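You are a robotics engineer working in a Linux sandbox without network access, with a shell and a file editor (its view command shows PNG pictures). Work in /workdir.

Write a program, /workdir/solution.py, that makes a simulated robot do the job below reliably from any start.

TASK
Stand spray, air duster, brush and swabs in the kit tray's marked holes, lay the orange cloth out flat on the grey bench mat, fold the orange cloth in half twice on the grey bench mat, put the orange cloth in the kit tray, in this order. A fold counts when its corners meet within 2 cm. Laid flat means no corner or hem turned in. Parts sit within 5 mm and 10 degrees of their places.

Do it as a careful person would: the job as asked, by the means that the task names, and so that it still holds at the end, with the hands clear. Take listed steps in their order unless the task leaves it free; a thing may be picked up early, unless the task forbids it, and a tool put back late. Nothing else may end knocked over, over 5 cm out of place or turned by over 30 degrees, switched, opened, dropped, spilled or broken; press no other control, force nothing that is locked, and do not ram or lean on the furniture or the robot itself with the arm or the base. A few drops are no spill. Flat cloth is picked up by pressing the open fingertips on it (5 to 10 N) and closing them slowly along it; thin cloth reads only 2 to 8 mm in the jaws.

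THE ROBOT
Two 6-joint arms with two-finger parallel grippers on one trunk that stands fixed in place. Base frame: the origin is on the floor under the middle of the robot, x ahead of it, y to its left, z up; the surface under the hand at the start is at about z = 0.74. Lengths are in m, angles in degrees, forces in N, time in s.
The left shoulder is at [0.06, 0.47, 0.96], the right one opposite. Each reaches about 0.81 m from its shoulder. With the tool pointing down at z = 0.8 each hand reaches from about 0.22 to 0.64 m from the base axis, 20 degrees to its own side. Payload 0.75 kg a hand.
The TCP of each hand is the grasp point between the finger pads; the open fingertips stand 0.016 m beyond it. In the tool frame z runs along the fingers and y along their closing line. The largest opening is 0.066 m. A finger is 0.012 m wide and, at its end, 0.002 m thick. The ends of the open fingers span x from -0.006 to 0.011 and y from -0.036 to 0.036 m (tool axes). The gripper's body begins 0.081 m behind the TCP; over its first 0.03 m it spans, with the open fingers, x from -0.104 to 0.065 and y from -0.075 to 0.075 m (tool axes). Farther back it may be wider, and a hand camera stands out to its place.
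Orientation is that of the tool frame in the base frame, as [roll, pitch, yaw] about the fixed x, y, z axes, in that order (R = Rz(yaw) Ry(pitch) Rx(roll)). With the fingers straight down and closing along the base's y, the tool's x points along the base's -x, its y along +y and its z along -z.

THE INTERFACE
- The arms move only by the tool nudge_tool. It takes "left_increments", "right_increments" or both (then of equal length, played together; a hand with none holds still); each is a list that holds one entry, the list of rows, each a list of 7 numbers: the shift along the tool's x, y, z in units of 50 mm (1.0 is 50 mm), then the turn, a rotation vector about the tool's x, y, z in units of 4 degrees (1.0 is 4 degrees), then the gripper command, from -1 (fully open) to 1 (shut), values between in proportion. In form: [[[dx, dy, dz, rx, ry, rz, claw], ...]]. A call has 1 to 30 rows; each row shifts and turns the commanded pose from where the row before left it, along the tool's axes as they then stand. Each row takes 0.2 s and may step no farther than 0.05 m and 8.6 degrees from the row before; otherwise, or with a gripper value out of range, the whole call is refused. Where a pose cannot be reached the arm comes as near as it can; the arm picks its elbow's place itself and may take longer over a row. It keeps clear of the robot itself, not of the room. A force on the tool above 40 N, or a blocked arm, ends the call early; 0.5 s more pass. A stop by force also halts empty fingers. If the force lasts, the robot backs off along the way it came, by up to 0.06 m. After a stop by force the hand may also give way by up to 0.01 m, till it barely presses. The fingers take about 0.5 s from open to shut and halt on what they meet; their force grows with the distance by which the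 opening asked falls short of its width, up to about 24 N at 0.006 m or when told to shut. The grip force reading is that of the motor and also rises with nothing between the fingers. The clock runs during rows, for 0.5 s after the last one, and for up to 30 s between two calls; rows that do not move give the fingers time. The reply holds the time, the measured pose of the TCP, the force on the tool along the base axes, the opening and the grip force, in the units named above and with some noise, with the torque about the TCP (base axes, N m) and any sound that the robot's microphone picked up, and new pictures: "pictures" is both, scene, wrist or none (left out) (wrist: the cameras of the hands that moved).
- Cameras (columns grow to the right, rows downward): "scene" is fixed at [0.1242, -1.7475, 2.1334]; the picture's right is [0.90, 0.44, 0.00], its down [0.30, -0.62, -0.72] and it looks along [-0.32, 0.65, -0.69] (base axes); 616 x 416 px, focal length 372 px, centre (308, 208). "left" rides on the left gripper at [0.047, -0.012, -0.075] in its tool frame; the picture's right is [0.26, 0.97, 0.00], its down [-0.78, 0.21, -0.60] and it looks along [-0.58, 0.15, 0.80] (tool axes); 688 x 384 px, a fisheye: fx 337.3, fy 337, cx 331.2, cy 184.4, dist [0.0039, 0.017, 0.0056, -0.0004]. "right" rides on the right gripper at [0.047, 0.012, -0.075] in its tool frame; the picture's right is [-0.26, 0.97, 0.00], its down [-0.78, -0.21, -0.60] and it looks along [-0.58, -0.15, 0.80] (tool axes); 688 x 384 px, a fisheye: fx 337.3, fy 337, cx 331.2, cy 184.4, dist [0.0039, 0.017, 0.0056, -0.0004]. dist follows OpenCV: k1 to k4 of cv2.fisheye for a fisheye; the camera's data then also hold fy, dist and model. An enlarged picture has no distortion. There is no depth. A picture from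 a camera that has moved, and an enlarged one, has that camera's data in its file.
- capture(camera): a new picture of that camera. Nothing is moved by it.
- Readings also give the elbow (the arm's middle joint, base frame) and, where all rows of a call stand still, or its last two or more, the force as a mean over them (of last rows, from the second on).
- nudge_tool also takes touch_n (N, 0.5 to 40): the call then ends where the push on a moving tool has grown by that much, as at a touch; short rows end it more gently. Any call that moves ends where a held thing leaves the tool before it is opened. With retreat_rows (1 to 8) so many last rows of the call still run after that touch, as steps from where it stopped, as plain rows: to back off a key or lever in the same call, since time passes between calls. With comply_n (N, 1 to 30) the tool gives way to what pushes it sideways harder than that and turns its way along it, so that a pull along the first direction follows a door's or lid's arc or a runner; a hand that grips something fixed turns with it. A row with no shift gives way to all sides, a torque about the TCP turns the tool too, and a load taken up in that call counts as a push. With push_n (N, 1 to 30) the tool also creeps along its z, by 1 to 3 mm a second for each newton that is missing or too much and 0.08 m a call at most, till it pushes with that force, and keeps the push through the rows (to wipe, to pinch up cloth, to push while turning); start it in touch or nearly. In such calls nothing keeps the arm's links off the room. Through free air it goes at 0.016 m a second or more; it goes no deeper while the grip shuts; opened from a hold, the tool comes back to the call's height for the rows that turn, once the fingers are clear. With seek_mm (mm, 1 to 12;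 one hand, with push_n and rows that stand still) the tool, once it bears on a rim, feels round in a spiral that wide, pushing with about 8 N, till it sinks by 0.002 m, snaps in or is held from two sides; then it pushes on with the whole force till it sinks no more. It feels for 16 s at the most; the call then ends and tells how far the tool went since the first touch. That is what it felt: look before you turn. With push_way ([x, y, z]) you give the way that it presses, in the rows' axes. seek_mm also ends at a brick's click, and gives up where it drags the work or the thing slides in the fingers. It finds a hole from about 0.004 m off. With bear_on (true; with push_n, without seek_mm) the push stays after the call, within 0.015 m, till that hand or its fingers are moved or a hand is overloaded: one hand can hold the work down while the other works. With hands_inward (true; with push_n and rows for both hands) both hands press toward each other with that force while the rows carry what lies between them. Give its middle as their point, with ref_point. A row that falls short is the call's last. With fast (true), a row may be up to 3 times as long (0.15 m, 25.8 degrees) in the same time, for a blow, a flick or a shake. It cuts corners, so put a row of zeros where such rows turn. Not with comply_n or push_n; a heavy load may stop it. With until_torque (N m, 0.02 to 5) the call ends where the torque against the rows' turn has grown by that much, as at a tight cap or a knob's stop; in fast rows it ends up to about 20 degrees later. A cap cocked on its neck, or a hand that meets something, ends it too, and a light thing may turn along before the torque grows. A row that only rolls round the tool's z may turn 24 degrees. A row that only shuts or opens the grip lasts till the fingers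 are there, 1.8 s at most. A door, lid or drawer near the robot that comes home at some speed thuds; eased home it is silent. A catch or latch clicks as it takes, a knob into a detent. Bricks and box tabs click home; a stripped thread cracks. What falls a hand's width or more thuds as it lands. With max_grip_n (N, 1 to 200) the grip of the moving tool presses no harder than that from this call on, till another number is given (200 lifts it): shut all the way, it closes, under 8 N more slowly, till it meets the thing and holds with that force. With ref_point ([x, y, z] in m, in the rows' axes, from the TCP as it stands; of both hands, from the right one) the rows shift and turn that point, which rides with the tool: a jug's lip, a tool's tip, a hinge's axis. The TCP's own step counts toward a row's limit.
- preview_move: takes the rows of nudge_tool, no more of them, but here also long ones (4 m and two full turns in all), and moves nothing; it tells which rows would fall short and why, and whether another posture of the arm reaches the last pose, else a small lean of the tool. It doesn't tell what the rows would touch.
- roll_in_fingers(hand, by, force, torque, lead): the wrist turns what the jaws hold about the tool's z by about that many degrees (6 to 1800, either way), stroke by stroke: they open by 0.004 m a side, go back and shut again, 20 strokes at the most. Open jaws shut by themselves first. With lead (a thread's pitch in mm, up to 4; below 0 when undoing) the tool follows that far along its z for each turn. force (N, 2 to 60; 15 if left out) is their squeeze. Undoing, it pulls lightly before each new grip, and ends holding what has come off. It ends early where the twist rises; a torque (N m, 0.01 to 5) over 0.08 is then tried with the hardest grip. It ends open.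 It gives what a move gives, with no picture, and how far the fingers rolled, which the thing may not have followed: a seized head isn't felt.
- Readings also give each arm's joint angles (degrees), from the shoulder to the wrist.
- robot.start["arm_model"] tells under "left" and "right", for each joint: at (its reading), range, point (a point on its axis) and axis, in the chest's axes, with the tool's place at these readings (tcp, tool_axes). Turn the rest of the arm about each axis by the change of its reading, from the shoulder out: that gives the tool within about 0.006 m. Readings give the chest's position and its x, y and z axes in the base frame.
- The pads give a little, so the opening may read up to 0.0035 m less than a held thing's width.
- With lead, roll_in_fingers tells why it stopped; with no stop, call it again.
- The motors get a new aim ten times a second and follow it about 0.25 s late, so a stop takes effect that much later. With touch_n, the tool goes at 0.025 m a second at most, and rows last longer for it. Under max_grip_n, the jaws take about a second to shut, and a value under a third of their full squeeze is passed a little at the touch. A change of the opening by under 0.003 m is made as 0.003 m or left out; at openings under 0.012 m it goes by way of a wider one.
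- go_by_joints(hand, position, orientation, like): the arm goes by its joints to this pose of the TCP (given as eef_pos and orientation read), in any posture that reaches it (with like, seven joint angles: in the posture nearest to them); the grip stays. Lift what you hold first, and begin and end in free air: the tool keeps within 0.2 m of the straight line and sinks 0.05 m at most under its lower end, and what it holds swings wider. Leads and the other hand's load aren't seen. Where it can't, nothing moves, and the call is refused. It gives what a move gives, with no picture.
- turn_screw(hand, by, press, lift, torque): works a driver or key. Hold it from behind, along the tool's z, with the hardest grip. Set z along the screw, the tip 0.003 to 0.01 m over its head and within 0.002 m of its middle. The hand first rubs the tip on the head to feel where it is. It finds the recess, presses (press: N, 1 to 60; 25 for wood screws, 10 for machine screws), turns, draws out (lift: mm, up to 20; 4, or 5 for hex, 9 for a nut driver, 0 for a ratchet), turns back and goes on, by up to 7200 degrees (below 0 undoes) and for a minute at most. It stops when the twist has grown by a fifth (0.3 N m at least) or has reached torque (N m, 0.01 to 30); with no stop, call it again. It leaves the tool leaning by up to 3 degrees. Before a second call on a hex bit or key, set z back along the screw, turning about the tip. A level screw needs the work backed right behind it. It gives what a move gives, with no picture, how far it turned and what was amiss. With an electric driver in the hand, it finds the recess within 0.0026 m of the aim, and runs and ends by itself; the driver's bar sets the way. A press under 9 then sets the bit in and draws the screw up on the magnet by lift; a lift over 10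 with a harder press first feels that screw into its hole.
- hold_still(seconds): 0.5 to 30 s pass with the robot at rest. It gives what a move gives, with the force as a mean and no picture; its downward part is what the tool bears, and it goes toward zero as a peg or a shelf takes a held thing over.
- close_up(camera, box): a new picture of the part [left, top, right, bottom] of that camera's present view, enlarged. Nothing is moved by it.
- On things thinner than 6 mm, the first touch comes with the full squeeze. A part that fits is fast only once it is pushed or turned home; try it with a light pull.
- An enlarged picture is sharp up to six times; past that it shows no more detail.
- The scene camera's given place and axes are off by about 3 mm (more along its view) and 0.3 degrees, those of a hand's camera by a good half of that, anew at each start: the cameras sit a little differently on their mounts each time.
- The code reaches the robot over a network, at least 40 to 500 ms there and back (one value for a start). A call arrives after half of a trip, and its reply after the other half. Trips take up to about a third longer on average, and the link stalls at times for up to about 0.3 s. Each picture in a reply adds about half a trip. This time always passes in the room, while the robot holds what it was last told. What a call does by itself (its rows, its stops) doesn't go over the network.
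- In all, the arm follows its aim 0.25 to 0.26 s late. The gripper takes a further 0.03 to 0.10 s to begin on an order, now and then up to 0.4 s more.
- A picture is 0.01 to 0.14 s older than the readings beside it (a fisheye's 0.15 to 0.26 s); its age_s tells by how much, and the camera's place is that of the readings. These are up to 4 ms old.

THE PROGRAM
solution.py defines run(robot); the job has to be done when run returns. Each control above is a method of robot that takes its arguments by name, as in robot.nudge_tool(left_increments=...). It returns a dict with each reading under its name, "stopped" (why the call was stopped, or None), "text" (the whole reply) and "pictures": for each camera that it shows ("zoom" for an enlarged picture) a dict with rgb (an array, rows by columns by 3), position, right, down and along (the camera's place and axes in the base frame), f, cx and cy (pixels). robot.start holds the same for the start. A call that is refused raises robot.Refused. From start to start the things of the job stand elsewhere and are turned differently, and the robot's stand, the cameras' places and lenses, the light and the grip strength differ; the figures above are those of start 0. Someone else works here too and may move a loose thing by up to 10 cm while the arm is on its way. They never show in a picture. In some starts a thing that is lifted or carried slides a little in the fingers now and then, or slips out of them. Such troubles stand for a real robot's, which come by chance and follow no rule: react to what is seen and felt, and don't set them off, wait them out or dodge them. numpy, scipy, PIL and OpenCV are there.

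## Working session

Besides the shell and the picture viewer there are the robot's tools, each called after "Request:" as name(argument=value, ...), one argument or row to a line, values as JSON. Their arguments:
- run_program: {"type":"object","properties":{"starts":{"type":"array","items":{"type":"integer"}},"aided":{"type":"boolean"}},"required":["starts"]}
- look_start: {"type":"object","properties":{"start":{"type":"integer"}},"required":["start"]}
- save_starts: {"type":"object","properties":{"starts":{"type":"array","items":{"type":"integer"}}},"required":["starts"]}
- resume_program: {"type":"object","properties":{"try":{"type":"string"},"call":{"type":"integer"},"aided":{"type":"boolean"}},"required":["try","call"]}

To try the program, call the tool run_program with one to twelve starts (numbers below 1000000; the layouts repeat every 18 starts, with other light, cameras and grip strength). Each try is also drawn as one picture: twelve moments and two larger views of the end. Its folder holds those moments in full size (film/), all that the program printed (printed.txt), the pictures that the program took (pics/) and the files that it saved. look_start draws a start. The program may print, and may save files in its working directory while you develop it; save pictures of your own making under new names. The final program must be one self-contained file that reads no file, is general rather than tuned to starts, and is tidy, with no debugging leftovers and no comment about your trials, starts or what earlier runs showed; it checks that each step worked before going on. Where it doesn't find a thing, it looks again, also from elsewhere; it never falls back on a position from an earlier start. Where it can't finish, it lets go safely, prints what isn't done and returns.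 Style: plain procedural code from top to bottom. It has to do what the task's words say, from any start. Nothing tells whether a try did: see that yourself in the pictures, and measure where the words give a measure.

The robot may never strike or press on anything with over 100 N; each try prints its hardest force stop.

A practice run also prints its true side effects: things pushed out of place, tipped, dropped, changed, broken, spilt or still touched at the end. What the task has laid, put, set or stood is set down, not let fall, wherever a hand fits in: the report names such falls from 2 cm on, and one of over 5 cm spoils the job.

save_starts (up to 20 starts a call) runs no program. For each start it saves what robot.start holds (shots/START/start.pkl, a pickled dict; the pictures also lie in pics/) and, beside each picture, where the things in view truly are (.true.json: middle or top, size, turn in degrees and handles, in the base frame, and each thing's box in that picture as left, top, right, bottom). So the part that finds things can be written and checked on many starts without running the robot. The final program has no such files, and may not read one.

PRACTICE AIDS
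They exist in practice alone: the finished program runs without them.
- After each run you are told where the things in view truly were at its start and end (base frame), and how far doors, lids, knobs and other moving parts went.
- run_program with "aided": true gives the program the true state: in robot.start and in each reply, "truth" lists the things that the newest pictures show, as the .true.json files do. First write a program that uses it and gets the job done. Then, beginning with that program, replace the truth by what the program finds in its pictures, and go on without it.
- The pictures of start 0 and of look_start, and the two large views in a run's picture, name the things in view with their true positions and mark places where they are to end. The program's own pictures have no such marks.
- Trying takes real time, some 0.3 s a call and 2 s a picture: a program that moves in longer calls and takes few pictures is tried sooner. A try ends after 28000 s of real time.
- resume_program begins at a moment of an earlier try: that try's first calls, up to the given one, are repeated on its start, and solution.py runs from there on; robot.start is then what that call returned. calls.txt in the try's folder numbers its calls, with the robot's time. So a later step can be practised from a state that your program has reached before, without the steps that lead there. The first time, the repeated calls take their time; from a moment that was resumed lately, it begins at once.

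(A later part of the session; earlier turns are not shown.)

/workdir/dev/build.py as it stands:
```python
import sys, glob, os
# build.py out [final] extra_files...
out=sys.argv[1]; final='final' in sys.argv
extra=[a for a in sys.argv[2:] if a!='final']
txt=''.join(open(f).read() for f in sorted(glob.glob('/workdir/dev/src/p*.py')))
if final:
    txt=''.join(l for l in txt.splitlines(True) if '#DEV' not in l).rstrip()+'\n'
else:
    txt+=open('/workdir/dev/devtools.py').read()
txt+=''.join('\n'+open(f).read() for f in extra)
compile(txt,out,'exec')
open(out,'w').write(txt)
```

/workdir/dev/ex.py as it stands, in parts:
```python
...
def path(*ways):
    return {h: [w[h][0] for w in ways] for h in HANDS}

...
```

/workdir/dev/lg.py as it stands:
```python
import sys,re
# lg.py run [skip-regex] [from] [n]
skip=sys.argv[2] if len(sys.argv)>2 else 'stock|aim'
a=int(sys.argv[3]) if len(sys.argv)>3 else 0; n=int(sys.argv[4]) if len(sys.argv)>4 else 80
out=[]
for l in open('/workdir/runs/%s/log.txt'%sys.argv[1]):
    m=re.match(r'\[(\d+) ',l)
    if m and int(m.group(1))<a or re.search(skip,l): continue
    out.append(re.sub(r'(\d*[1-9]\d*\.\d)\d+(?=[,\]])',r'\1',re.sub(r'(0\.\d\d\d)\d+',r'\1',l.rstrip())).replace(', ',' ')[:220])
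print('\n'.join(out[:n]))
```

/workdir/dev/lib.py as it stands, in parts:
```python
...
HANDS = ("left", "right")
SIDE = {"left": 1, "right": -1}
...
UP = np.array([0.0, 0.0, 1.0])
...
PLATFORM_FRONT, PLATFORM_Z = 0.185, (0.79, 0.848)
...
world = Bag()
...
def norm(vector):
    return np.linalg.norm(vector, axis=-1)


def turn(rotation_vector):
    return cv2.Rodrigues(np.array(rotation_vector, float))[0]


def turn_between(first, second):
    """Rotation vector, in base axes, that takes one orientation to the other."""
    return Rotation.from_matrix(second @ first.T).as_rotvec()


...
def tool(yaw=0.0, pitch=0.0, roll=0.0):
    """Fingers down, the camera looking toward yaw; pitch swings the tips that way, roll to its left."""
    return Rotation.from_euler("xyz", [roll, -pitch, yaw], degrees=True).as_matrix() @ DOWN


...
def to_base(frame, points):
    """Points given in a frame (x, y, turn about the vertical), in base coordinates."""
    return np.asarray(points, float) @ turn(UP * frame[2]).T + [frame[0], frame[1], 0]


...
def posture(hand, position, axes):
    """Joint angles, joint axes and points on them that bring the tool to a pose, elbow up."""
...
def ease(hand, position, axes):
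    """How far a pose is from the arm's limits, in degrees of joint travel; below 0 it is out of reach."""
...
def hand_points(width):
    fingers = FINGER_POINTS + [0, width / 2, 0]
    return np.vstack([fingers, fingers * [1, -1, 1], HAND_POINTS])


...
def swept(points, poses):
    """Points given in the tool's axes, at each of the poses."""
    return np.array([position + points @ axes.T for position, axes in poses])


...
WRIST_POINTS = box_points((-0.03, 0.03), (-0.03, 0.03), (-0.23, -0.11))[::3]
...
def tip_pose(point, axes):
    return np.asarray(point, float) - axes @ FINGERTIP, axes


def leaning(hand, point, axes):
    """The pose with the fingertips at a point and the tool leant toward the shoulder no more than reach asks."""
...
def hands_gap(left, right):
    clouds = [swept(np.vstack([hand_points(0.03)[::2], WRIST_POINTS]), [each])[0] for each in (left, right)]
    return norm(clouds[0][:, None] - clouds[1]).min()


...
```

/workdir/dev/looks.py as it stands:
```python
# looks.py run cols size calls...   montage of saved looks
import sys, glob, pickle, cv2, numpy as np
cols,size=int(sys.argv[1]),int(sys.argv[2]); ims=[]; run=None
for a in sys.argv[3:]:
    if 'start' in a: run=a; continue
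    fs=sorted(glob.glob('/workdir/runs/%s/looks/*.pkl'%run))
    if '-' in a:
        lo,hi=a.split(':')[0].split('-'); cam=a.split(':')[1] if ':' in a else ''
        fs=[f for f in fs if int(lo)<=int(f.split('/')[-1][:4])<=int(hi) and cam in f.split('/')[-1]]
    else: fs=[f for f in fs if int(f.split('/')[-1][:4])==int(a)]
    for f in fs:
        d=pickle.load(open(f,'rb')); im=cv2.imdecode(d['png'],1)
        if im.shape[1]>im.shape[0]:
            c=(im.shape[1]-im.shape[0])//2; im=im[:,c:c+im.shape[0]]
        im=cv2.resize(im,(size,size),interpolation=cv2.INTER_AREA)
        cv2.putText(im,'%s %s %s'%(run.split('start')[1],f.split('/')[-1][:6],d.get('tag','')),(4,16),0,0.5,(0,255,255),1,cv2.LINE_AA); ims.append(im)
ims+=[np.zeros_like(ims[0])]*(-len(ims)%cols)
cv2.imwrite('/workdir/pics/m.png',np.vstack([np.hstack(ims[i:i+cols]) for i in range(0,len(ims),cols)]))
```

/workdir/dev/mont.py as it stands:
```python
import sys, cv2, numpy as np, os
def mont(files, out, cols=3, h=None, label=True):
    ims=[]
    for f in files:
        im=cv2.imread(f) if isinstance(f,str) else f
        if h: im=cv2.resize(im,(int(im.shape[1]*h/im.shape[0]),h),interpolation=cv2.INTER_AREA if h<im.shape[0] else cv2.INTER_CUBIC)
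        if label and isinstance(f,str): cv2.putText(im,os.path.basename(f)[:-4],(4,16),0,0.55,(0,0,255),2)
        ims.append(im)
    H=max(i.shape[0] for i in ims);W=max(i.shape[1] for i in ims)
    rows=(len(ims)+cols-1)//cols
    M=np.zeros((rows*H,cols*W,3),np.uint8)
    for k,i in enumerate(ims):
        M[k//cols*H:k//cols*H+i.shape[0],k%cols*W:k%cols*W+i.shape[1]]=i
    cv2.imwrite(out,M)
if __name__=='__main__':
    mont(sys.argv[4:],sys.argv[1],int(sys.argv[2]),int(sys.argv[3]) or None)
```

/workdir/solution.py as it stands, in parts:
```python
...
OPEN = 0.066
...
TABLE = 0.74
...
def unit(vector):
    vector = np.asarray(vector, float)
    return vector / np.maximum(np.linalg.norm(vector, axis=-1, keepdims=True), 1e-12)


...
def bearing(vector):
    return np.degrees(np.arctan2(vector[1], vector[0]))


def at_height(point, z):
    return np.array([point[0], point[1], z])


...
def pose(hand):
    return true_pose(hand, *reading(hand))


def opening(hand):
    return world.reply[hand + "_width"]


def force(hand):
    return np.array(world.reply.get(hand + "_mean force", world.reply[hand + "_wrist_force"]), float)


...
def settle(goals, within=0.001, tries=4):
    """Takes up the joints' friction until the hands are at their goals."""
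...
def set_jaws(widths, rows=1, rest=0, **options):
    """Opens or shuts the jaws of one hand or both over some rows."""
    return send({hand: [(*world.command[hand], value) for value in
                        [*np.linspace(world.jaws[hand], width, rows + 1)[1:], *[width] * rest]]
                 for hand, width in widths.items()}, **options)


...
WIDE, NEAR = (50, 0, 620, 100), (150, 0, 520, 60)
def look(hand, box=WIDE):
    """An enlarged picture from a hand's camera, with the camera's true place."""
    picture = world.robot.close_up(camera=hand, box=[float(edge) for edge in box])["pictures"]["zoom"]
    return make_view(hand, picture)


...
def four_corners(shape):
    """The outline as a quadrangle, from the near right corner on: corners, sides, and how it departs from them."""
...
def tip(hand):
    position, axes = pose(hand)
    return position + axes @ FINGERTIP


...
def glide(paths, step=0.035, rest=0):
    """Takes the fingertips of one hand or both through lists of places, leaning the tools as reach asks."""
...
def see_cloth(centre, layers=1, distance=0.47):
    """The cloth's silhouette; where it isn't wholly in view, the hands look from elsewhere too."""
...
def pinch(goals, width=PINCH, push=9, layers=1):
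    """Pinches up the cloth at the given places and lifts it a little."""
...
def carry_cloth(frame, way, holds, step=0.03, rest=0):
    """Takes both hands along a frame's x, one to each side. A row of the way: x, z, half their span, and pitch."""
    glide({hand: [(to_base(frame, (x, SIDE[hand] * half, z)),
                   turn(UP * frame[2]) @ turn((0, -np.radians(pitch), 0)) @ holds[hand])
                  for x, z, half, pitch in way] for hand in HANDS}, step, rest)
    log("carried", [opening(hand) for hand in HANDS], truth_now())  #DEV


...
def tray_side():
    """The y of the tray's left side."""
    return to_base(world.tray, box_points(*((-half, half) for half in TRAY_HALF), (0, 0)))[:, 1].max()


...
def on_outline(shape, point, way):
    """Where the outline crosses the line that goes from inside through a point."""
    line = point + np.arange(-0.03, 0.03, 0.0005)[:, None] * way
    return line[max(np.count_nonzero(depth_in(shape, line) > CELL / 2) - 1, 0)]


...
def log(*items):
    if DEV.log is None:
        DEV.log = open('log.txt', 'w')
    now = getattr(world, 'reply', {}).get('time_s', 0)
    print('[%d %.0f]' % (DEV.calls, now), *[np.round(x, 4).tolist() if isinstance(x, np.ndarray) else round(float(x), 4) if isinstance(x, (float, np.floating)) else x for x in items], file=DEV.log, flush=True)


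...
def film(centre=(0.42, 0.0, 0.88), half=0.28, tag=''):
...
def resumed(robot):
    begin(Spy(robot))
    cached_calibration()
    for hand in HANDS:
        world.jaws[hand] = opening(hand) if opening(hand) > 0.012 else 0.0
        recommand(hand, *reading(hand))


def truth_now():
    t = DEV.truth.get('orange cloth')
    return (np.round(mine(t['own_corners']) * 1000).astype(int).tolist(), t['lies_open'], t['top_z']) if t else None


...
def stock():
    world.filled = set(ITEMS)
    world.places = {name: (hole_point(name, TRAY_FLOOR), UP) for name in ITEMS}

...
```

View /workdir/pics/m.png

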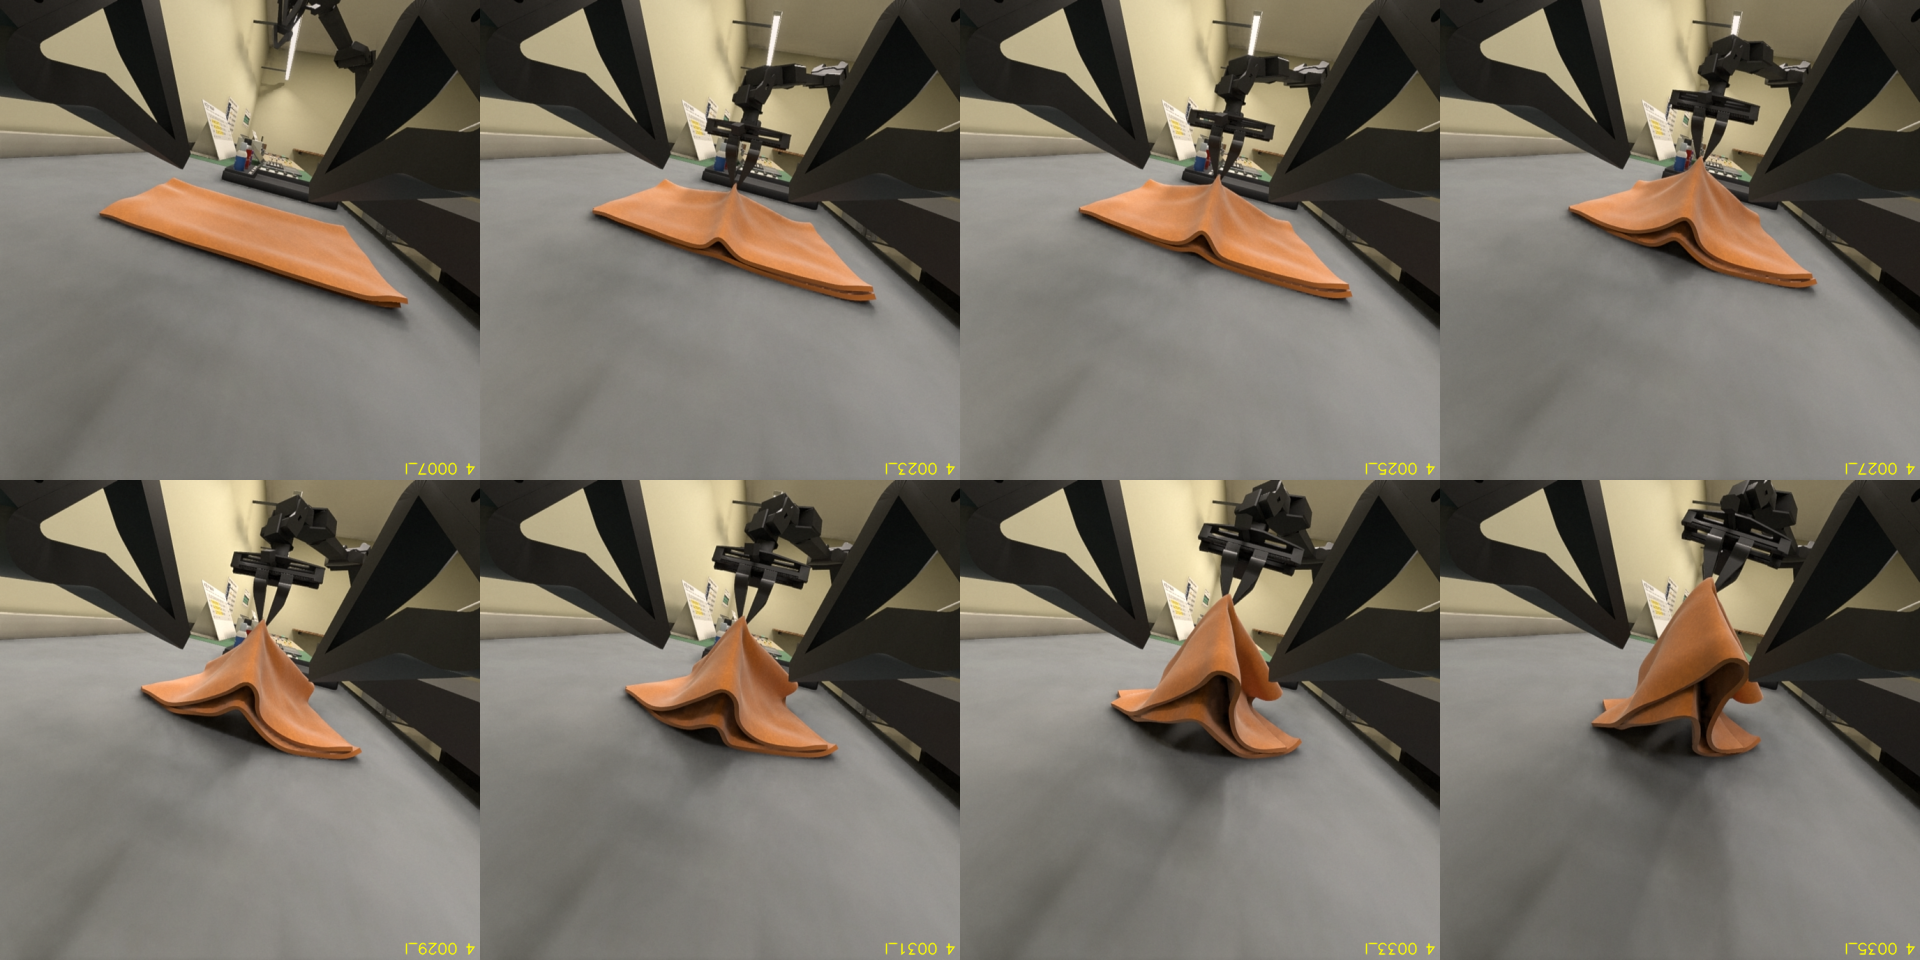

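```bash
cd /workdir && cat > dev/an31.py <<'EOF'
import sys; sys.path.insert(0,'/workdir/dev')
from off import *
world.error={h:np.zeros(17) for h in HANDS}
def show(frame,way,holds):
    for x,z,half,pitch in way:
        out=[];P=[]
        for hand in HANDS:
            p=to_base(frame,(x,SIDE[hand]*half,z)); ax=turn(UP*frame[2])@turn((0,-np.radians(pitch),0))@holds[hand]
            g=tip_pose(p,ax); l=leaning(hand,p,ax); P.append(l)
            pts=swept(np.vstack([hand_points(0.035),WRIST_POINTS]),[l])[0]
            plat=np.maximum(pts[:,0]-PLATFORM_FRONT,np.maximum(pts[:,2]-PLATFORM_Z[1],PLATFORM_Z[0]-pts[:,2])).min()
            out.append('%s %s ease %.0f leaned %.0f J5 %.0f low %.3f plat %.3f'%(hand[0],p[:2].round(2),ease(hand,*g),np.degrees(norm(turn_between(ax,l[1]))),posture(hand,*l).angles[4],pts[:,2].min(),plat))
        print('x %.3f z %.3f p %d'%(x,z,pitch),' | '.join(out),'gap %.3f'%hands_gap(*P))
print('fold2')
holds = {hand: tool(90 * SIDE[hand], -pitch) for hand, pitch in zip(HANDS, (12, 8))}
for y in (0.04,0.12):
  show((0.48,y,0),[(0.085,0.92,.068,0),(0.085,0.92,.068,20),(0.05,0.885,.068,20),(-.055,.795,.068,40),(-.1,.775,.068,50),(-.1,.775,.068,60)],holds)
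print('fold1 swapped')
holds={hand: tool(-90 * SIDE[hand], 8) for hand in HANDS}
for y in (0.08,0.135):
  show((0.42,y,np.pi/2),[(0.1,0.91,.146,0),(0.065,0.875,.146,0),(-0.04,.785,.146,20),(-.085,.76,.146,0),(-.085,.76,.146,20),(-.085,.76,.146,40)],holds)
print('fold1 as is')
show((0.42,0.08,-np.pi/2),[(-0.1,0.91,.146,0),(.085,.76,.146,0)],holds)
show((0.42,0.16,-np.pi/2),[(-0.1,0.91,.146,0),(.085,.76,.146,0)],holds)
EOF
python3 dev/an31.py
```

```text
fold2
x 0.085 z 0.920 p 0 l [0.56 0.11] ease -33 leaned 8 J5 78 low 0.916 plat 0.293 | r [ 0.56 -0.03] ease -86 leaned 22 J5 65 low 0.912 plat 0.277 gap 0.082
x 0.085 z 0.920 p 20 l [0.56 0.11] ease 13 leaned 0 J5 60 low 0.912 plat 0.272 | r [ 0.56 -0.03] ease -30 leaned 8 J5 62 low 0.910 plat 0.264 gap 0.053
x 0.050 z 0.885 p 20 l [0.53 0.11] ease 21 leaned 0 J5 50 low 0.877 plat 0.237 | r [ 0.53 -0.03] ease 6 leaned 0 J5 67 low 0.877 plat 0.237 gap 0.044
x -0.055 z 0.795 p 40 l [0.42 0.11] ease 8 leaned 0 J5 23 low 0.781 plat 0.087 | r [ 0.42 -0.03] ease 2 leaned 2 J5 34 low 0.781 plat 0.084 gap 0.046
x -0.100 z 0.775 p 50 l [0.38 0.11] ease 22 leaned 0 J5 37 low 0.759 plat 0.028 | r [ 0.38 -0.03] ease 27 leaned 0 J5 42 low 0.759 plat 0.029 gap 0.044
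x -0.100 z 0.775 p 60 l [0.38 0.11] ease 32 leaned 0 J5 49 low 0.752 plat 0.005 | r [ 0.38 -0.03] ease 24 leaned 0 J5 50 low 0.753 plat 0.004 gap 0.044
x 0.085 z 0.920 p 0 l [0.56 0.19] ease 6 leaned 0 J5 86 low 0.919 plat 0.305 | r [0.56 0.05] ease -138 leaned 38 J5 44 low 0.908 plat 0.250 gap 0.100
x 0.085 z 0.920 p 20 l [0.56 0.19] ease 21 leaned 0 J5 53 low 0.912 plat 0.272 | r [0.56 0.05] ease -86 leaned 24 J5 45 low 0.906 plat 0.217 gap 0.075
x 0.050 z 0.885 p 20 l [0.53 0.19] ease 28 leaned 0 J5 43 low 0.877 plat 0.237 | r [0.53 0.05] ease -56 leaned 14 J5 55 low 0.873 plat 0.215 gap 0.062
x -0.055 z 0.795 p 40 l [0.42 0.19] ease 4 leaned 0 J5 19 low 0.781 plat 0.087 | r [0.42 0.05] ease -10 leaned 6 J5 40 low 0.780 plat 0.079 gap 0.050
x -0.100 z 0.775 p 50 l [0.38 0.19] ease 24 leaned 0 J5 39 low 0.759 plat 0.028 | r [0.38 0.05] ease 14 leaned 0 J5 47 low 0.759 plat 0.029 gap 0.044
x -0.100 z 0.775 p 60 l [0.38 0.19] ease 36 leaned 0 J5 54 low 0.752 plat 0.005 | r [0.38 0.05] ease 14 leaned 0 J5 53 low 0.753 plat 0.004 gap 0.044
fold1 swapped
x 0.100 z 0.910 p 0 l [0.27 0.18] ease 41 leaned 0 J5 60 low 0.909 plat 0.078 | r [0.57 0.18] ease -270 leaned 74 J5 25 low 0.865 plat 0.215 gap 0.108
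x 0.065 z 0.875 p 0 l [0.27 0.15] ease 39 leaned 0 J5 56 low 0.874 plat 0.066 | r [0.57 0.14] ease -238 leaned 72 J5 16 low 0.834 plat 0.214 gap 0.107
x -0.040 z 0.785 p 20 l [0.27 0.04] ease 17 leaned 0 J5 81 low 0.777 plat 0.013 | r [0.57 0.04] ease -103 leaned 42 J5 29 low 0.768 plat 0.229 gap 0.088
x -0.085 z 0.760 p 0 l [ 0.27 -0.  ] ease 23 leaned 0 J5 56 low 0.759 plat 0.011 | r [ 0.57 -0.01] ease -121 leaned 32 J5 51 low 0.751 plat 0.230 gap 0.066
x -0.085 z 0.760 p 20 l [ 0.27 -0.  ] ease 7 leaned 0 J5 89 low 0.752 plat 0.011 | r [ 0.57 -0.01] ease -75 leaned 22 J5 51 low 0.748 plat 0.245 gap 0.063
x -0.085 z 0.760 p 40 l [ 0.27 -0.  ] ease -56 leaned 16 J5 97 low 0.750 plat 0.001 | r [ 0.57 -0.01] ease -40 leaned 24 J5 47 low 0.742 plat 0.250 gap 0.098
x 0.100 z 0.910 p 0 l [0.27 0.24] ease 42 leaned 0 J5 57 low 0.909 plat 0.078 | r [0.57 0.24] ease -313 leaned 74 J5 24 low 0.866 plat 0.216 gap 0.110
x 0.065 z 0.875 p 0 l [0.27 0.2 ] ease 37 leaned 0 J5 52 low 0.874 plat 0.066 | r [0.57 0.2 ] ease -280 leaned 74 J5 22 low 0.831 plat 0.215 gap 0.109
x -0.040 z 0.785 p 20 l [0.27 0.1 ] ease 27 leaned 0 J5 72 low 0.777 plat 0.013 | r [0.57 0.1 ] ease -139 leaned 54 J5 26 low 0.750 plat 0.227 gap 0.109
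x -0.085 z 0.760 p 0 l [0.27 0.05] ease 31 leaned 0 J5 48 low 0.759 plat 0.011 | r [0.57 0.05] ease -159 leaned 46 J5 32 low 0.747 plat 0.220 gap 0.087
x -0.085 z 0.760 p 20 l [0.27 0.05] ease 19 leaned 0 J5 77 low 0.752 plat 0.011 | r [0.57 0.05] ease -109 leaned 42 J5 29 low 0.743 plat 0.229 gap 0.088
x -0.085 z 0.760 p 40 l [0.27 0.05] ease 1 leaned 2 J5 105 low 0.747 plat 0.010 | r [0.57 0.05] ease -71 leaned 38 J5 43 low 0.719 plat 0.244 gap 0.092
fold1 as is
x -0.100 z 0.910 p 0 l [0.57 0.18] ease -42 leaned 10 J5 91 low 0.908 plat 0.259 | r [0.27 0.18] ease -110 leaned 28 J5 61 low 0.899 plat 0.069 gap 0.099
x 0.085 z 0.760 p 0 l [ 0.57 -0.  ] ease -128 leaned 34 J5 48 low 0.751 plat 0.229 | r [ 0.27 -0.01] ease 24 leaned 0 J5 54 low 0.759 plat 0.011 gap 0.068
x -0.100 z 0.910 p 0 l [0.57 0.26] ease 1 leaned 2 J5 98 low 0.909 plat 0.273 | r [0.27 0.26] ease -185 leaned 54 J5 28 low 0.892 plat 0.046 gap 0.148
x 0.085 z 0.760 p 0 l [0.57 0.08] ease -77 leaned 20 J5 64 low 0.755 plat 0.244 | r [0.27 0.07] ease 8 leaned 0 J5 71 low 0.759 plat 0.011 gap 0.062
```

```bash
cd /workdir && grep -n "def hand_points" -A22 dev/src/p45_room.py; cat >> dev/an31.py <<'EOF'
print('=========== fold1 toward robot')
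holds={hand: tool(-90 * SIDE[hand], 8) for hand in HANDS}
for y in (0.0,0.13):
  show((0.0,y,0),[(0.43,0.745,.146,0),(0.55,0.91,.146,0),(0.515,0.875,.146,15),(0.45,.82,.146,30),(0.41,.785,.146,45),(.365,.765,.146,55)],holds)
print('=========== fold2 tandem')
for lr,ll in ((12,8),(20,8),(25,0),(30,0)):
  holds={'left':tool(90,-ll),'right':tool(90,lr)}
  print(lr,ll)
  for y in (0.0,0.13):
    show((0.43,y,-np.pi/2),[(0,0.8,.063,0),(0,0.92,.063,0)],holds)
    show((0.48,y,-np.pi/4),[(0,0.92,.063,0)],holds)
    show((0.48,max(y-.01,.04),0),[(0.085,0.92,.063,10),(0.05,0.885,.063,20),(-.055,.795,.063,40),(-.1,.775,.063,52)],holds)
EOF
python3 dev/an31.py | sed -n '/=== fold1/,$p'
```

```text
17:def hand_points(width):
18-    fingers = FINGER_POINTS + [0, width / 2, 0]
19-    return np.vstack([fingers, fingers * [1, -1, 1], HAND_POINTS])
20-
21-
22-def item_points(name, place):
23-    """Points round an item's foot and its middle."""
24-    foot, axis = place
25-    first = unit(np.cross(axis, (0.6, 0.8, 0.01)))
26-    ring = np.array([turn(axis * angle) @ first for angle in np.arange(8) * np.pi / 4]) * ITEMS[name].radius
27-    return np.vstack([foot + ring + height * axis for height in (0, 0.025, 0.05)])
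28-
29-
30-def cloth_votes(views, points):
31-    """The share of the views that show the cloth's colour at each point, of those that see it, and how many do."""
32-    seen = orange = 0.0
33-    for view in views:
34-        pixels = project(view, points)
35-        clear = sample(view.clear, pixels) > 0.99
36-        seen, orange = seen + clear, orange + (clear & (sample(tint(view, "cloth"), pixels) > 1))
37-    return orange / np.maximum(seen, 1), seen
38-
39-
=========== fold1 toward robot
x 0.430 z 0.745 p 0 l [0.43 0.15] ease 28 leaned 0 J5 46 low 0.744 plat 0.170 | r [ 0.43 -0.15] ease 28 leaned 0 J5 46 low 0.744 plat 0.170 gap 0.088
x 0.550 z 0.910 p 0 l [0.55 0.15] ease 0 leaned 2 J5 86 low 0.909 plat 0.287 | r [ 0.55 -0.15] ease 0 leaned 2 J5 86 low 0.909 plat 0.287 gap 0.094
x 0.515 z 0.875 p 15 l [0.52 0.15] ease 22 leaned 0 J5 54 low 0.869 plat 0.229 | r [ 0.52 -0.15] ease 22 leaned 0 J5 54 low 0.869 plat 0.229 gap 0.088
x 0.450 z 0.820 p 30 l [0.45 0.15] ease 11 leaned 0 J5 26 low 0.809 plat 0.137 | r [ 0.45 -0.15] ease 11 leaned 0 J5 26 low 0.809 plat 0.137 gap 0.088
x 0.410 z 0.785 p 45 l [0.41 0.15] ease 16 leaned 0 J5 31 low 0.770 plat 0.060 | r [ 0.41 -0.15] ease 16 leaned 0 J5 31 low 0.770 plat 0.060 gap 0.088
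x 0.365 z 0.765 p 55 l [0.36 0.15] ease 32 leaned 0 J5 47 low 0.748 plat 0.004 | r [ 0.36 -0.15] ease 32 leaned 0 J5 47 low 0.748 plat 0.004 gap 0.088
x 0.430 z 0.745 p 0 l [0.43 0.28] ease 24 leaned 0 J5 39 low 0.744 plat 0.170 | r [ 0.43 -0.02] ease 11 leaned 0 J5 63 low 0.744 plat 0.170 gap 0.088
x 0.550 z 0.910 p 0 l [0.55 0.28] ease 16 leaned 0 J5 79 low 0.909 plat 0.290 | r [ 0.55 -0.02] ease -85 leaned 22 J5 63 low 0.902 plat 0.262 gap 0.130
x 0.515 z 0.875 p 15 l [0.52 0.28] ease 31 leaned 0 J5 46 low 0.869 plat 0.229 | r [ 0.52 -0.02] ease -1 leaned 2 J5 70 low 0.868 plat 0.227 gap 0.092
x 0.450 z 0.820 p 30 l [0.45 0.28] ease -2 leaned 4 J5 18 low 0.810 plat 0.147 | r [ 0.45 -0.02] ease 22 leaned 0 J5 42 low 0.809 plat 0.137 gap 0.085
x 0.410 z 0.785 p 45 l [0.41 0.28] ease 15 leaned 0 J5 30 low 0.770 plat 0.060 | r [ 0.41 -0.02] ease 24 leaned 0 J5 39 low 0.770 plat 0.060 gap 0.088
x 0.365 z 0.765 p 55 l [0.36 0.28] ease 32 leaned 0 J5 54 low 0.748 plat 0.004 | r [ 0.36 -0.02] ease 23 leaned 0 J5 48 low 0.748 plat 0.004 gap 0.088
=========== fold2 tandem
12 8
x 0.000 z 0.800 p 0 l [0.49 0.  ] ease -78 leaned 20 J5 67 low 0.794 plat 0.234 | r [ 0.37 -0.  ] ease 16 leaned 0 J5 63 low 0.799 plat 0.098 gap 0.008
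x 0.000 z 0.920 p 0 l [0.49 0.  ] ease -99 leaned 26 J5 72 low 0.912 plat 0.227 | r [ 0.37 -0.  ] ease 11 leaned 0 J5 81 low 0.919 plat 0.139 gap 0.007
x 0.000 z 0.920 p 0 l [0.52 0.04] ease -70 leaned 18 J5 76 low 0.913 plat 0.256 | r [ 0.44 -0.04] ease 14 leaned 0 J5 72 low 0.919 plat 0.166 gap 0.030
x 0.085 z 0.920 p 10 l [0.56 0.1 ] ease -2 leaned 2 J5 79 low 0.915 plat 0.285 | r [ 0.56 -0.02] ease -56 leaned 14 J5 62 low 0.911 plat 0.271 gap 0.049
x 0.050 z 0.885 p 20 l [0.53 0.1 ] ease 18 leaned 0 J5 55 low 0.877 plat 0.237 | r [ 0.53 -0.02] ease 6 leaned 0 J5 63 low 0.877 plat 0.237 gap 0.031
x -0.055 z 0.795 p 40 l [0.42 0.1 ] ease 13 leaned 0 J5 28 low 0.781 plat 0.087 | r [ 0.42 -0.02] ease 16 leaned 0 J5 31 low 0.781 plat 0.086 gap 0.031
x -0.100 z 0.775 p 52 l [0.38 0.1 ] ease 26 leaned 0 J5 41 low 0.758 plat 0.023 | r [ 0.38 -0.02] ease 25 leaned 0 J5 40 low 0.758 plat 0.023 gap 0.031
x 0.000 z 0.800 p 0 l [0.49 0.13] ease 7 leaned 0 J5 85 low 0.799 plat 0.256 | r [0.37 0.13] ease -72 leaned 20 J5 54 low 0.792 plat 0.085 gap 0.050
x 0.000 z 0.920 p 0 l [0.49 0.13] ease -4 leaned 4 J5 96 low 0.919 plat 0.251 | r [0.37 0.13] ease -92 leaned 24 J5 63 low 0.911 plat 0.114 gap 0.052
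x 0.000 z 0.920 p 0 l [0.52 0.17] ease 5 leaned 0 J5 94 low 0.919 plat 0.277 | r [0.44 0.09] ease -67 leaned 18 J5 60 low 0.916 plat 0.152 gap 0.068
x 0.085 z 0.920 p 10 l [0.56 0.18] ease 13 leaned 0 J5 72 low 0.916 plat 0.287 | r [0.56 0.06] ease -109 leaned 30 J5 42 low 0.907 plat 0.236 gap 0.074
x 0.050 z 0.885 p 20 l [0.53 0.18] ease 26 leaned 0 J5 47 low 0.877 plat 0.237 | r [0.53 0.06] ease -54 leaned 14 J5 51 low 0.873 plat 0.210 gap 0.050
x -0.055 z 0.795 p 40 l [0.42 0.18] ease 7 leaned 0 J5 22 low 0.781 plat 0.087 | r [0.42 0.06] ease 18 leaned 0 J5 41 low 0.781 plat 0.086 gap 0.031
x -0.100 z 0.775 p 52 l [0.38 0.18] ease 27 leaned 0 J5 42 low 0.758 plat 0.023 | r [0.38 0.06] ease 17 leaned 0 J5 45 low 0.758 plat 0.023 gap 0.031
20 8
x 0.000 z 0.800 p 0 l [0.49 0.  ] ease -78 leaned 20 J5 67 low 0.794 plat 0.234 | r [ 0.37 -0.  ] ease 19 leaned 0 J5 58 low 0.798 plat 0.087 gap 0.015
x 0.000 z 0.920 p 0 l [0.49 0.  ] ease -99 leaned 26 J5 72 low 0.912 plat 0.227 | r [ 0.37 -0.  ] ease 15 leaned 0 J5 74 low 0.918 plat 0.132 gap 0.010
x 0.000 z 0.920 p 0 l [0.52 0.04] ease -70 leaned 18 J5 76 low 0.913 plat 0.256 | r [ 0.44 -0.04] ease 20 leaned 0 J5 58 low 0.918 plat 0.158 gap 0.048
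x 0.085 z 0.920 p 10 l [0.56 0.1 ] ease -2 leaned 2 J5 79 low 0.915 plat 0.285 | r [ 0.56 -0.02] ease -37 leaned 10 J5 60 low 0.911 plat 0.275 gap 0.061
x 0.050 z 0.885 p 20 l [0.53 0.1 ] ease 18 leaned 0 J5 55 low 0.877 plat 0.237 | r [ 0.53 -0.02] ease 12 leaned 0 J5 52 low 0.876 plat 0.237 gap 0.050
x -0.055 z 0.795 p 40 l [0.42 0.1 ] ease 13 leaned 0 J5 28 low 0.781 plat 0.087 | r [ 0.42 -0.02] ease 5 leaned 0 J5 20 low 0.780 plat 0.088 gap 0.050
x -0.100 z 0.775 p 52 l [0.38 0.1 ] ease 26 leaned 0 J5 41 low 0.758 plat 0.023 | r [ 0.38 -0.02] ease 20 leaned 0 J5 35 low 0.758 plat 0.024 gap 0.050
x 0.000 z 0.800 p 0 l [0.49 0.13] ease 7 leaned 0 J5 85 low 0.799 plat 0.256 | r [0.37 0.13] ease -61 leaned 16 J5 59 low 0.793 plat 0.078 gap 0.061
x 0.000 z 0.920 p 0 l [0.49 0.13] ease -4 leaned 4 J5 96 low 0.919 plat 0.251 | r [0.37 0.13] ease -80 leaned 22 J5 62 low 0.911 plat 0.104 gap 0.068
x 0.000 z 0.920 p 0 l [0.52 0.17] ease 5 leaned 0 J5 94 low 0.919 plat 0.277 | r [0.44 0.09] ease -37 leaned 10 J5 60 low 0.917 plat 0.150 gap 0.069
x 0.085 z 0.920 p 10 l [0.56 0.18] ease 13 leaned 0 J5 72 low 0.916 plat 0.287 | r [0.56 0.06] ease -88 leaned 24 J5 44 low 0.908 plat 0.250 gap 0.082
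x 0.050 z 0.885 p 20 l [0.53 0.18] ease 26 leaned 0 J5 47 low 0.877 plat 0.237 | r [0.53 0.06] ease -32 leaned 8 J5 51 low 0.874 plat 0.221 gap 0.059
x -0.055 z 0.795 p 40 l [0.42 0.18] ease 7 leaned 0 J5 22 low 0.781 plat 0.087 | r [0.42 0.06] ease 13 leaned 0 J5 28 low 0.780 plat 0.088 gap 0.050
x -0.100 z 0.775 p 52 l [0.38 0.18] ease 27 leaned 0 J5 42 low 0.758 plat 0.023 | r [0.38 0.06] ease 20 leaned 0 J5 36 low 0.758 plat 0.024 gap 0.050
25 0
x 0.000 z 0.800 p 0 l [0.49 0.  ] ease -58 leaned 14 J5 68 low 0.795 plat 0.227 | r [ 0.37 -0.  ] ease 21 leaned 0 J5 55 low 0.798 plat 0.081 gap 0.022
x 0.000 z 0.920 p 0 l [0.49 0.  ] ease -79 leaned 20 J5 73 low 0.914 plat 0.221 | r [ 0.37 -0.  ] ease 17 leaned 0 J5 71 low 0.918 plat 0.124 gap 0.019
x 0.000 z 0.920 p 0 l [0.52 0.04] ease -68 leaned 18 J5 74 low 0.914 plat 0.246 | r [ 0.44 -0.04] ease 24 leaned 0 J5 49 low 0.918 plat 0.153 gap 0.042
x 0.085 z 0.920 p 10 l [0.56 0.1 ] ease -31 leaned 8 J5 76 low 0.914 plat 0.278 | r [ 0.56 -0.02] ease -26 leaned 6 J5 63 low 0.912 plat 0.280 gap 0.067
x 0.050 z 0.885 p 20 l [0.53 0.1 ] ease 14 leaned 0 J5 65 low 0.878 plat 0.238 | r [ 0.53 -0.02] ease 15 leaned 0 J5 46 low 0.876 plat 0.237 gap 0.044
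x -0.055 z 0.795 p 40 l [0.42 0.1 ] ease 5 leaned 0 J5 38 low 0.782 plat 0.088 | r [ 0.42 -0.02] ease -0 leaned 6 J5 19 low 0.779 plat 0.072 gap 0.053
x -0.100 z 0.775 p 52 l [0.38 0.1 ] ease 32 leaned 0 J5 47 low 0.759 plat 0.027 | r [ 0.38 -0.02] ease 19 leaned 0 J5 34 low 0.757 plat 0.024 gap 0.044
x 0.000 z 0.800 p 0 l [0.49 0.13] ease 13 leaned 0 J5 72 low 0.800 plat 0.243 | r [0.37 0.13] ease -54 leaned 16 J5 56 low 0.792 plat 0.073 gap 0.066
x 0.000 z 0.920 p 0 l [0.49 0.13] ease 7 leaned 0 J5 91 low 0.920 plat 0.243 | r [0.37 0.13] ease -72 leaned 20 J5 64 low 0.911 plat 0.099 gap 0.072
x 0.000 z 0.920 p 0 l [0.52 0.17] ease 7 leaned 0 J5 90 low 0.920 plat 0.268 | r [0.44 0.09] ease -7 leaned 4 J5 63 low 0.917 plat 0.150 gap 0.056
x 0.085 z 0.920 p 10 l [0.56 0.18] ease 9 leaned 0 J5 80 low 0.916 plat 0.288 | r [0.56 0.06] ease -76 leaned 22 J5 42 low 0.908 plat 0.255 gap 0.083
x 0.050 z 0.885 p 20 l [0.53 0.18] ease 24 leaned 0 J5 55 low 0.878 plat 0.238 | r [0.53 0.06] ease -9 leaned 4 J5 52 low 0.875 plat 0.231 gap 0.052
x -0.055 z 0.795 p 40 l [0.42 0.18] ease 16 leaned 0 J5 31 low 0.782 plat 0.088 | r [0.42 0.06] ease 6 leaned 0 J5 21 low 0.780 plat 0.090 gap 0.044
x -0.100 z 0.775 p 52 l [0.38 0.18] ease 30 leaned 0 J5 45 low 0.759 plat 0.027 | r [0.38 0.06] ease 17 leaned 0 J5 32 low 0.757 plat 0.024 gap 0.044
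30 0
x 0.000 z 0.800 p 0 l [0.49 0.  ] ease -58 leaned 14 J5 68 low 0.795 plat 0.227 | r [ 0.37 -0.  ] ease 22 leaned 0 J5 53 low 0.797 plat 0.076 gap 0.035
x 0.000 z 0.920 p 0 l [0.49 0.  ] ease -79 leaned 20 J5 73 low 0.914 plat 0.221 | r [ 0.37 -0.  ] ease 18 leaned 0 J5 68 low 0.917 plat 0.116 gap 0.023
x 0.000 z 0.920 p 0 l [0.52 0.04] ease -68 leaned 18 J5 74 low 0.914 plat 0.246 | r [ 0.44 -0.04] ease 26 leaned 0 J5 41 low 0.917 plat 0.149 gap 0.058
x 0.085 z 0.920 p 10 l [0.56 0.1 ] ease -31 leaned 8 J5 76 low 0.914 plat 0.278 | r [ 0.56 -0.02] ease -3 leaned 4 J5 61 low 0.912 plat 0.283 gap 0.074
x 0.050 z 0.885 p 20 l [0.53 0.1 ] ease 14 leaned 0 J5 65 low 0.878 plat 0.238 | r [ 0.53 -0.02] ease 17 leaned 0 J5 41 low 0.875 plat 0.237 gap 0.060
x -0.055 z 0.795 p 40 l [0.42 0.1 ] ease 5 leaned 0 J5 38 low 0.782 plat 0.088 | r [ 0.42 -0.02] ease -3 leaned 6 J5 20 low 0.778 plat 0.071 gap 0.069
x -0.100 z 0.775 p 52 l [0.38 0.1 ] ease 32 leaned 0 J5 47 low 0.759 plat 0.027 | r [ 0.38 -0.02] ease 19 leaned 0 J5 34 low 0.757 plat 0.026 gap 0.060
x 0.000 z 0.800 p 0 l [0.49 0.13] ease 13 leaned 0 J5 72 low 0.800 plat 0.243 | r [0.37 0.13] ease -48 leaned 14 J5 59 low 0.792 plat 0.068 gap 0.078
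x 0.000 z 0.920 p 0 l [0.49 0.13] ease 7 leaned 0 J5 91 low 0.920 plat 0.243 | r [0.37 0.13] ease -64 leaned 18 J5 66 low 0.911 plat 0.093 gap 0.079
x 0.000 z 0.920 p 0 l [0.52 0.17] ease 7 leaned 0 J5 90 low 0.920 plat 0.268 | r [0.44 0.09] ease 4 leaned 0 J5 61 low 0.917 plat 0.149 gap 0.060
x 0.085 z 0.920 p 10 l [0.56 0.18] ease 9 leaned 0 J5 80 low 0.916 plat 0.288 | r [0.56 0.06] ease -64 leaned 18 J5 44 low 0.909 plat 0.267 gap 0.086
x 0.050 z 0.885 p 20 l [0.53 0.18] ease 24 leaned 0 J5 55 low 0.878 plat 0.238 | r [0.53 0.06] ease 1 leaned 2 J5 49 low 0.875 plat 0.236 gap 0.064
x -0.055 z 0.795 p 40 l [0.42 0.18] ease 16 leaned 0 J5 31 low 0.782 plat 0.088 | r [0.42 0.06] ease -1 leaned 6 J5 19 low 0.781 plat 0.102 gap 0.046
x -0.100 z 0.775 p 52 l [0.38 0.18] ease 30 leaned 0 J5 45 low 0.759 plat 0.027 | r [0.38 0.06] ease 14 leaned 0 J5 29 low 0.757 plat 0.026 gap 0.060
```

```bash
cd /workdir && cat > dev/e20.py <<'EOF'
def withdraw(hands, width=0.035):
    for hand in hands:
        world.jaws[hand] = max(opening(hand), 0.008)
    set_jaws({hand: width for hand in hands}, rows=round(width / 0.007))
    glide({hand: [(tip(hand) - 0.05 * pose(hand)[1][:, 2] + 0.005 * UP, pose(hand)[1])] for hand in hands}, 0.015)


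def run(robot):
    resumed(robot)
    stock()
    shape = see_cloth((0.42, 0.06), 2)
    corners = four_corners(shape).corners
    along = unit(corners[1:3].sum(0) - corners[::3].sum(0))
    across = np.cross(UP, along)
    closed = on_outline(shape, corners[:2].mean(0), -across) + 0.002 * along
    opened = on_outline(shape, corners[2:].mean(0), across) + 0.002 * along
    holds = {hand: tool(90 * SIDE[hand], -pitch) for hand, pitch in zip(HANDS, (14, 8))}
    axes = {hand: turn(UP * np.radians(bearing(along))) @ holds[hand] for hand in HANDS}
    world.jaws['left'] = OPEN
    glide({'left': [(at_height(opened + 0.06 * across, 0.93), pose('left')[1]), (at_height(opened + 0.06 * across, 0.87), axes['left'])]}, 0.04, rest=2)
    pinch({'right': (closed + 0.015 * across, axes['right'])}, 0.05, layers=2)
    glide({'right': [(at_height(closed + 0.02 * across, TABLE + 0.06), axes['right']), (at_height(closed + 0.03 * across, TABLE + 0.10), axes['right'])]}, 0.012, rest=2)
    look('left', WIDE)
    log('after lift', tip('right'), truth_now())
    point = closed + 0.122 * across
    glide({'left': [(at_height(point + 0.02 * across, TABLE + 0.06), axes['left'])]}, 0.02, rest=2)
    look('left', WIDE)
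    glide({'left': [(at_height(point, TABLE + 0.016), axes['left'])]}, 0.012, rest=2)
    settle({'left': tip_pose(at_height(point, TABLE + 0.016), axes['left'])})
    log('left at', (tip('left') - point) * 1000, force('left'), hands_gap(pose('left'), pose('right')), truth_now())
    look('left', WIDE)
    set_jaws({'left': 0.012}, rows=9); set_jaws({'left': 0}, rest=2)
    log('left', opening('left'), opening('right'), truth_now())
    look('left', WIDE)
    points = {'left': point, 'right': point - 0.128 * across}
    here = (*(points["left"] + points["right"])[:2] / 2, np.radians(bearing(along)))
    half = 0.064
    carry_cloth(here, [(0, 0.86, half, 0), (0, 0.92, half, 0)], holds, 0.025)
    there = (0.48, max(0.04, tray_side() + 0.2), 0.0)
    carry_cloth(there, [(0.085, 0.92, half, 10)], holds, rest=3)
    look('left', WIDE)
    film((0.55, there[1], 0.85), 0.15, tag="hang2")
    carry_cloth(there, [(0.05, 0.885, half, 20), (-0.055, 0.795, half, 40), (-0.10, 0.772, half, 52)], holds, 0.025)
    look('left', WIDE)
    withdraw(HANDS)
    see_cloth((0.45, there[1]), 3, 0.34)
EOF
python3 dev/build.py solution.py dev/e20.py
```

```text
(no output)
```

Request:
resume_program(
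  try="033_start4",
  call=305,
  aided=true,
)

```text
start 4: the program crashed; ended at 476 s after 34 calls; force stops 0; side effects: kit cloth is still touched; picture: runs/045_start4/film.png
truly, at the start (base frame, m): screen spray bottle middle [0.259, 0.098, 0.795], turned 136.0 degrees; air duster can middle [0.602, 0.207, 0.802], turned -110.0 degrees; keyboard brush middle [0.29, 0.163, 0.788], turned -58.0 degrees; swab tube middle [0.378, 0.142, 0.783], turned -144.0 degrees; orange cloth middle [0.449, -0.031, 0.759], its own corners [[0.348, 0.009, 0.767], [0.433, -0.053, 0.743], [0.527, -0.183, 0.748], [0.535, 0.1, 0.745]], 38% lying open; grey bench mat top [0.484, -0.048, 0.74], turned -90.0 degrees; kit tray top [0.315, -0.29, 0.744], turned -90.0 degrees; kit tray middle [0.355, -0.29, 0.757], turned -90.0 degrees
truly, at the end (base frame, m): screen spray bottle middle [0.473, -0.211, 0.799], turned 98.0 degrees; air duster can middle [0.471, -0.267, 0.806], turned -105.0 degrees; keyboard brush middle [0.471, -0.323, 0.792], turned -67.0 degrees; swab tube middle [0.471, -0.371, 0.787], turned -132.0 degrees; orange cloth middle [0.494, 0.02, 0.771], its own corners [[0.534, 0.115, 0.743], [0.449, -0.015, 0.751], [0.494, 0.051, 0.743], [0.546, 0.129, 0.754]], 25% lying open; grey bench mat top [0.484, -0.048, 0.74], turned -90.0 degrees; kit tray top [0.315, -0.29, 0.744], turned -90.0 degrees; kit tray middle [0.355, -0.29, 0.757], turned -90.0 degrees
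Traceback (most recent call last):
  File "solution.py", line 2285, in run
    carry_cloth(there, [(0.05, 0.885, half, 20), (-0.055, 0.795, half, 40), (-0.10, 0.772, half, 52)], holds, 0.025)
    ~~~~~~~~~~~^^^^^^^^^^^^^^^^^^^^^^^^^^^^^^^^^^^^^^^^^^^^^^^^^^^^^^^^^^^^^^^^^^^^^^^^^^^^^^^^^^^^^^^^^^^^^^^^^^^^^
  File "solution.py", line 1755, in carry_cloth
    glide({hand: [(to_base(frame, (x, SIDE[hand] * half, z)),
    ~~~~~^^^^^^^^^^^^^^^^^^^^^^^^^^^^^^^^^^^^^^^^^^^^^^^^^^^^
  File "solution.py", line 1596, in glide
    raise Missed(stopped)
<run_path>.Missed: out of reach
```

```bash
cd /workdir; python3 dev/lg.py 045_start4 'xxx' 0 60; python3 dev/looks.py 4 480 045_start4 6-99
```

```text
[5 429] SEEN cover 0.51 mid [405 60] sides [316 151 314 153] diag [347 351] bends [85 85 69 82] dent 1 bulge 7 turn 0
[5 429]   TRUE 0.51 top 0.759 sides [4 318 18 317] diag [319 316] [[246 134 756] [247 130 748] [565 118 744] [563 136 743]]
[11 443] down [('right' array([ 0.267 -2.7  2.9]) np.float64(10.8))]
[13 447] pinched [0.005]
[15 450] after lift [0.404 0.006 0.812] ([[257 116 756] [253 116 751] [558 104 743] [552 114 747]] 0.43 0.83)
[22 458] left at [-0.696 0.051 13.6] [2.3 -1.0 0.0] 0.037 ([[260 116 756] [254 114 752] [557 104 743] [551 114 747]] 0.42 0.834)
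[25 466] left 0.004 0.005 ([[282 124 752] [258 111 756] [556 103 743] [538 117 746]] 0.4 0.836)
[27 469] carried [0.004 0.005] ([[387 133 778] [334 51 753] [467 72 743] [407 131 783]] 0.18 0.927)
[28 472] carried [0.004 0.005] ([[581 116 786] [452 -19 752] [497 48 743] [604 129 801]] 0.15 0.937)
[30 472] hang2 cloth [[0.573 0.124 0.786] [0.452 -0.019 0.752] [0.497 0.048 0.743] [0.6 0.134 0.802]] 0.15 0.937
[31 472] TEXT left hand out of reach approached as far as the arm can: row 8 (row 8: joint 6 at its end (1 is at the shoulder); short by 0.007 m and 1.0 degrees)
```

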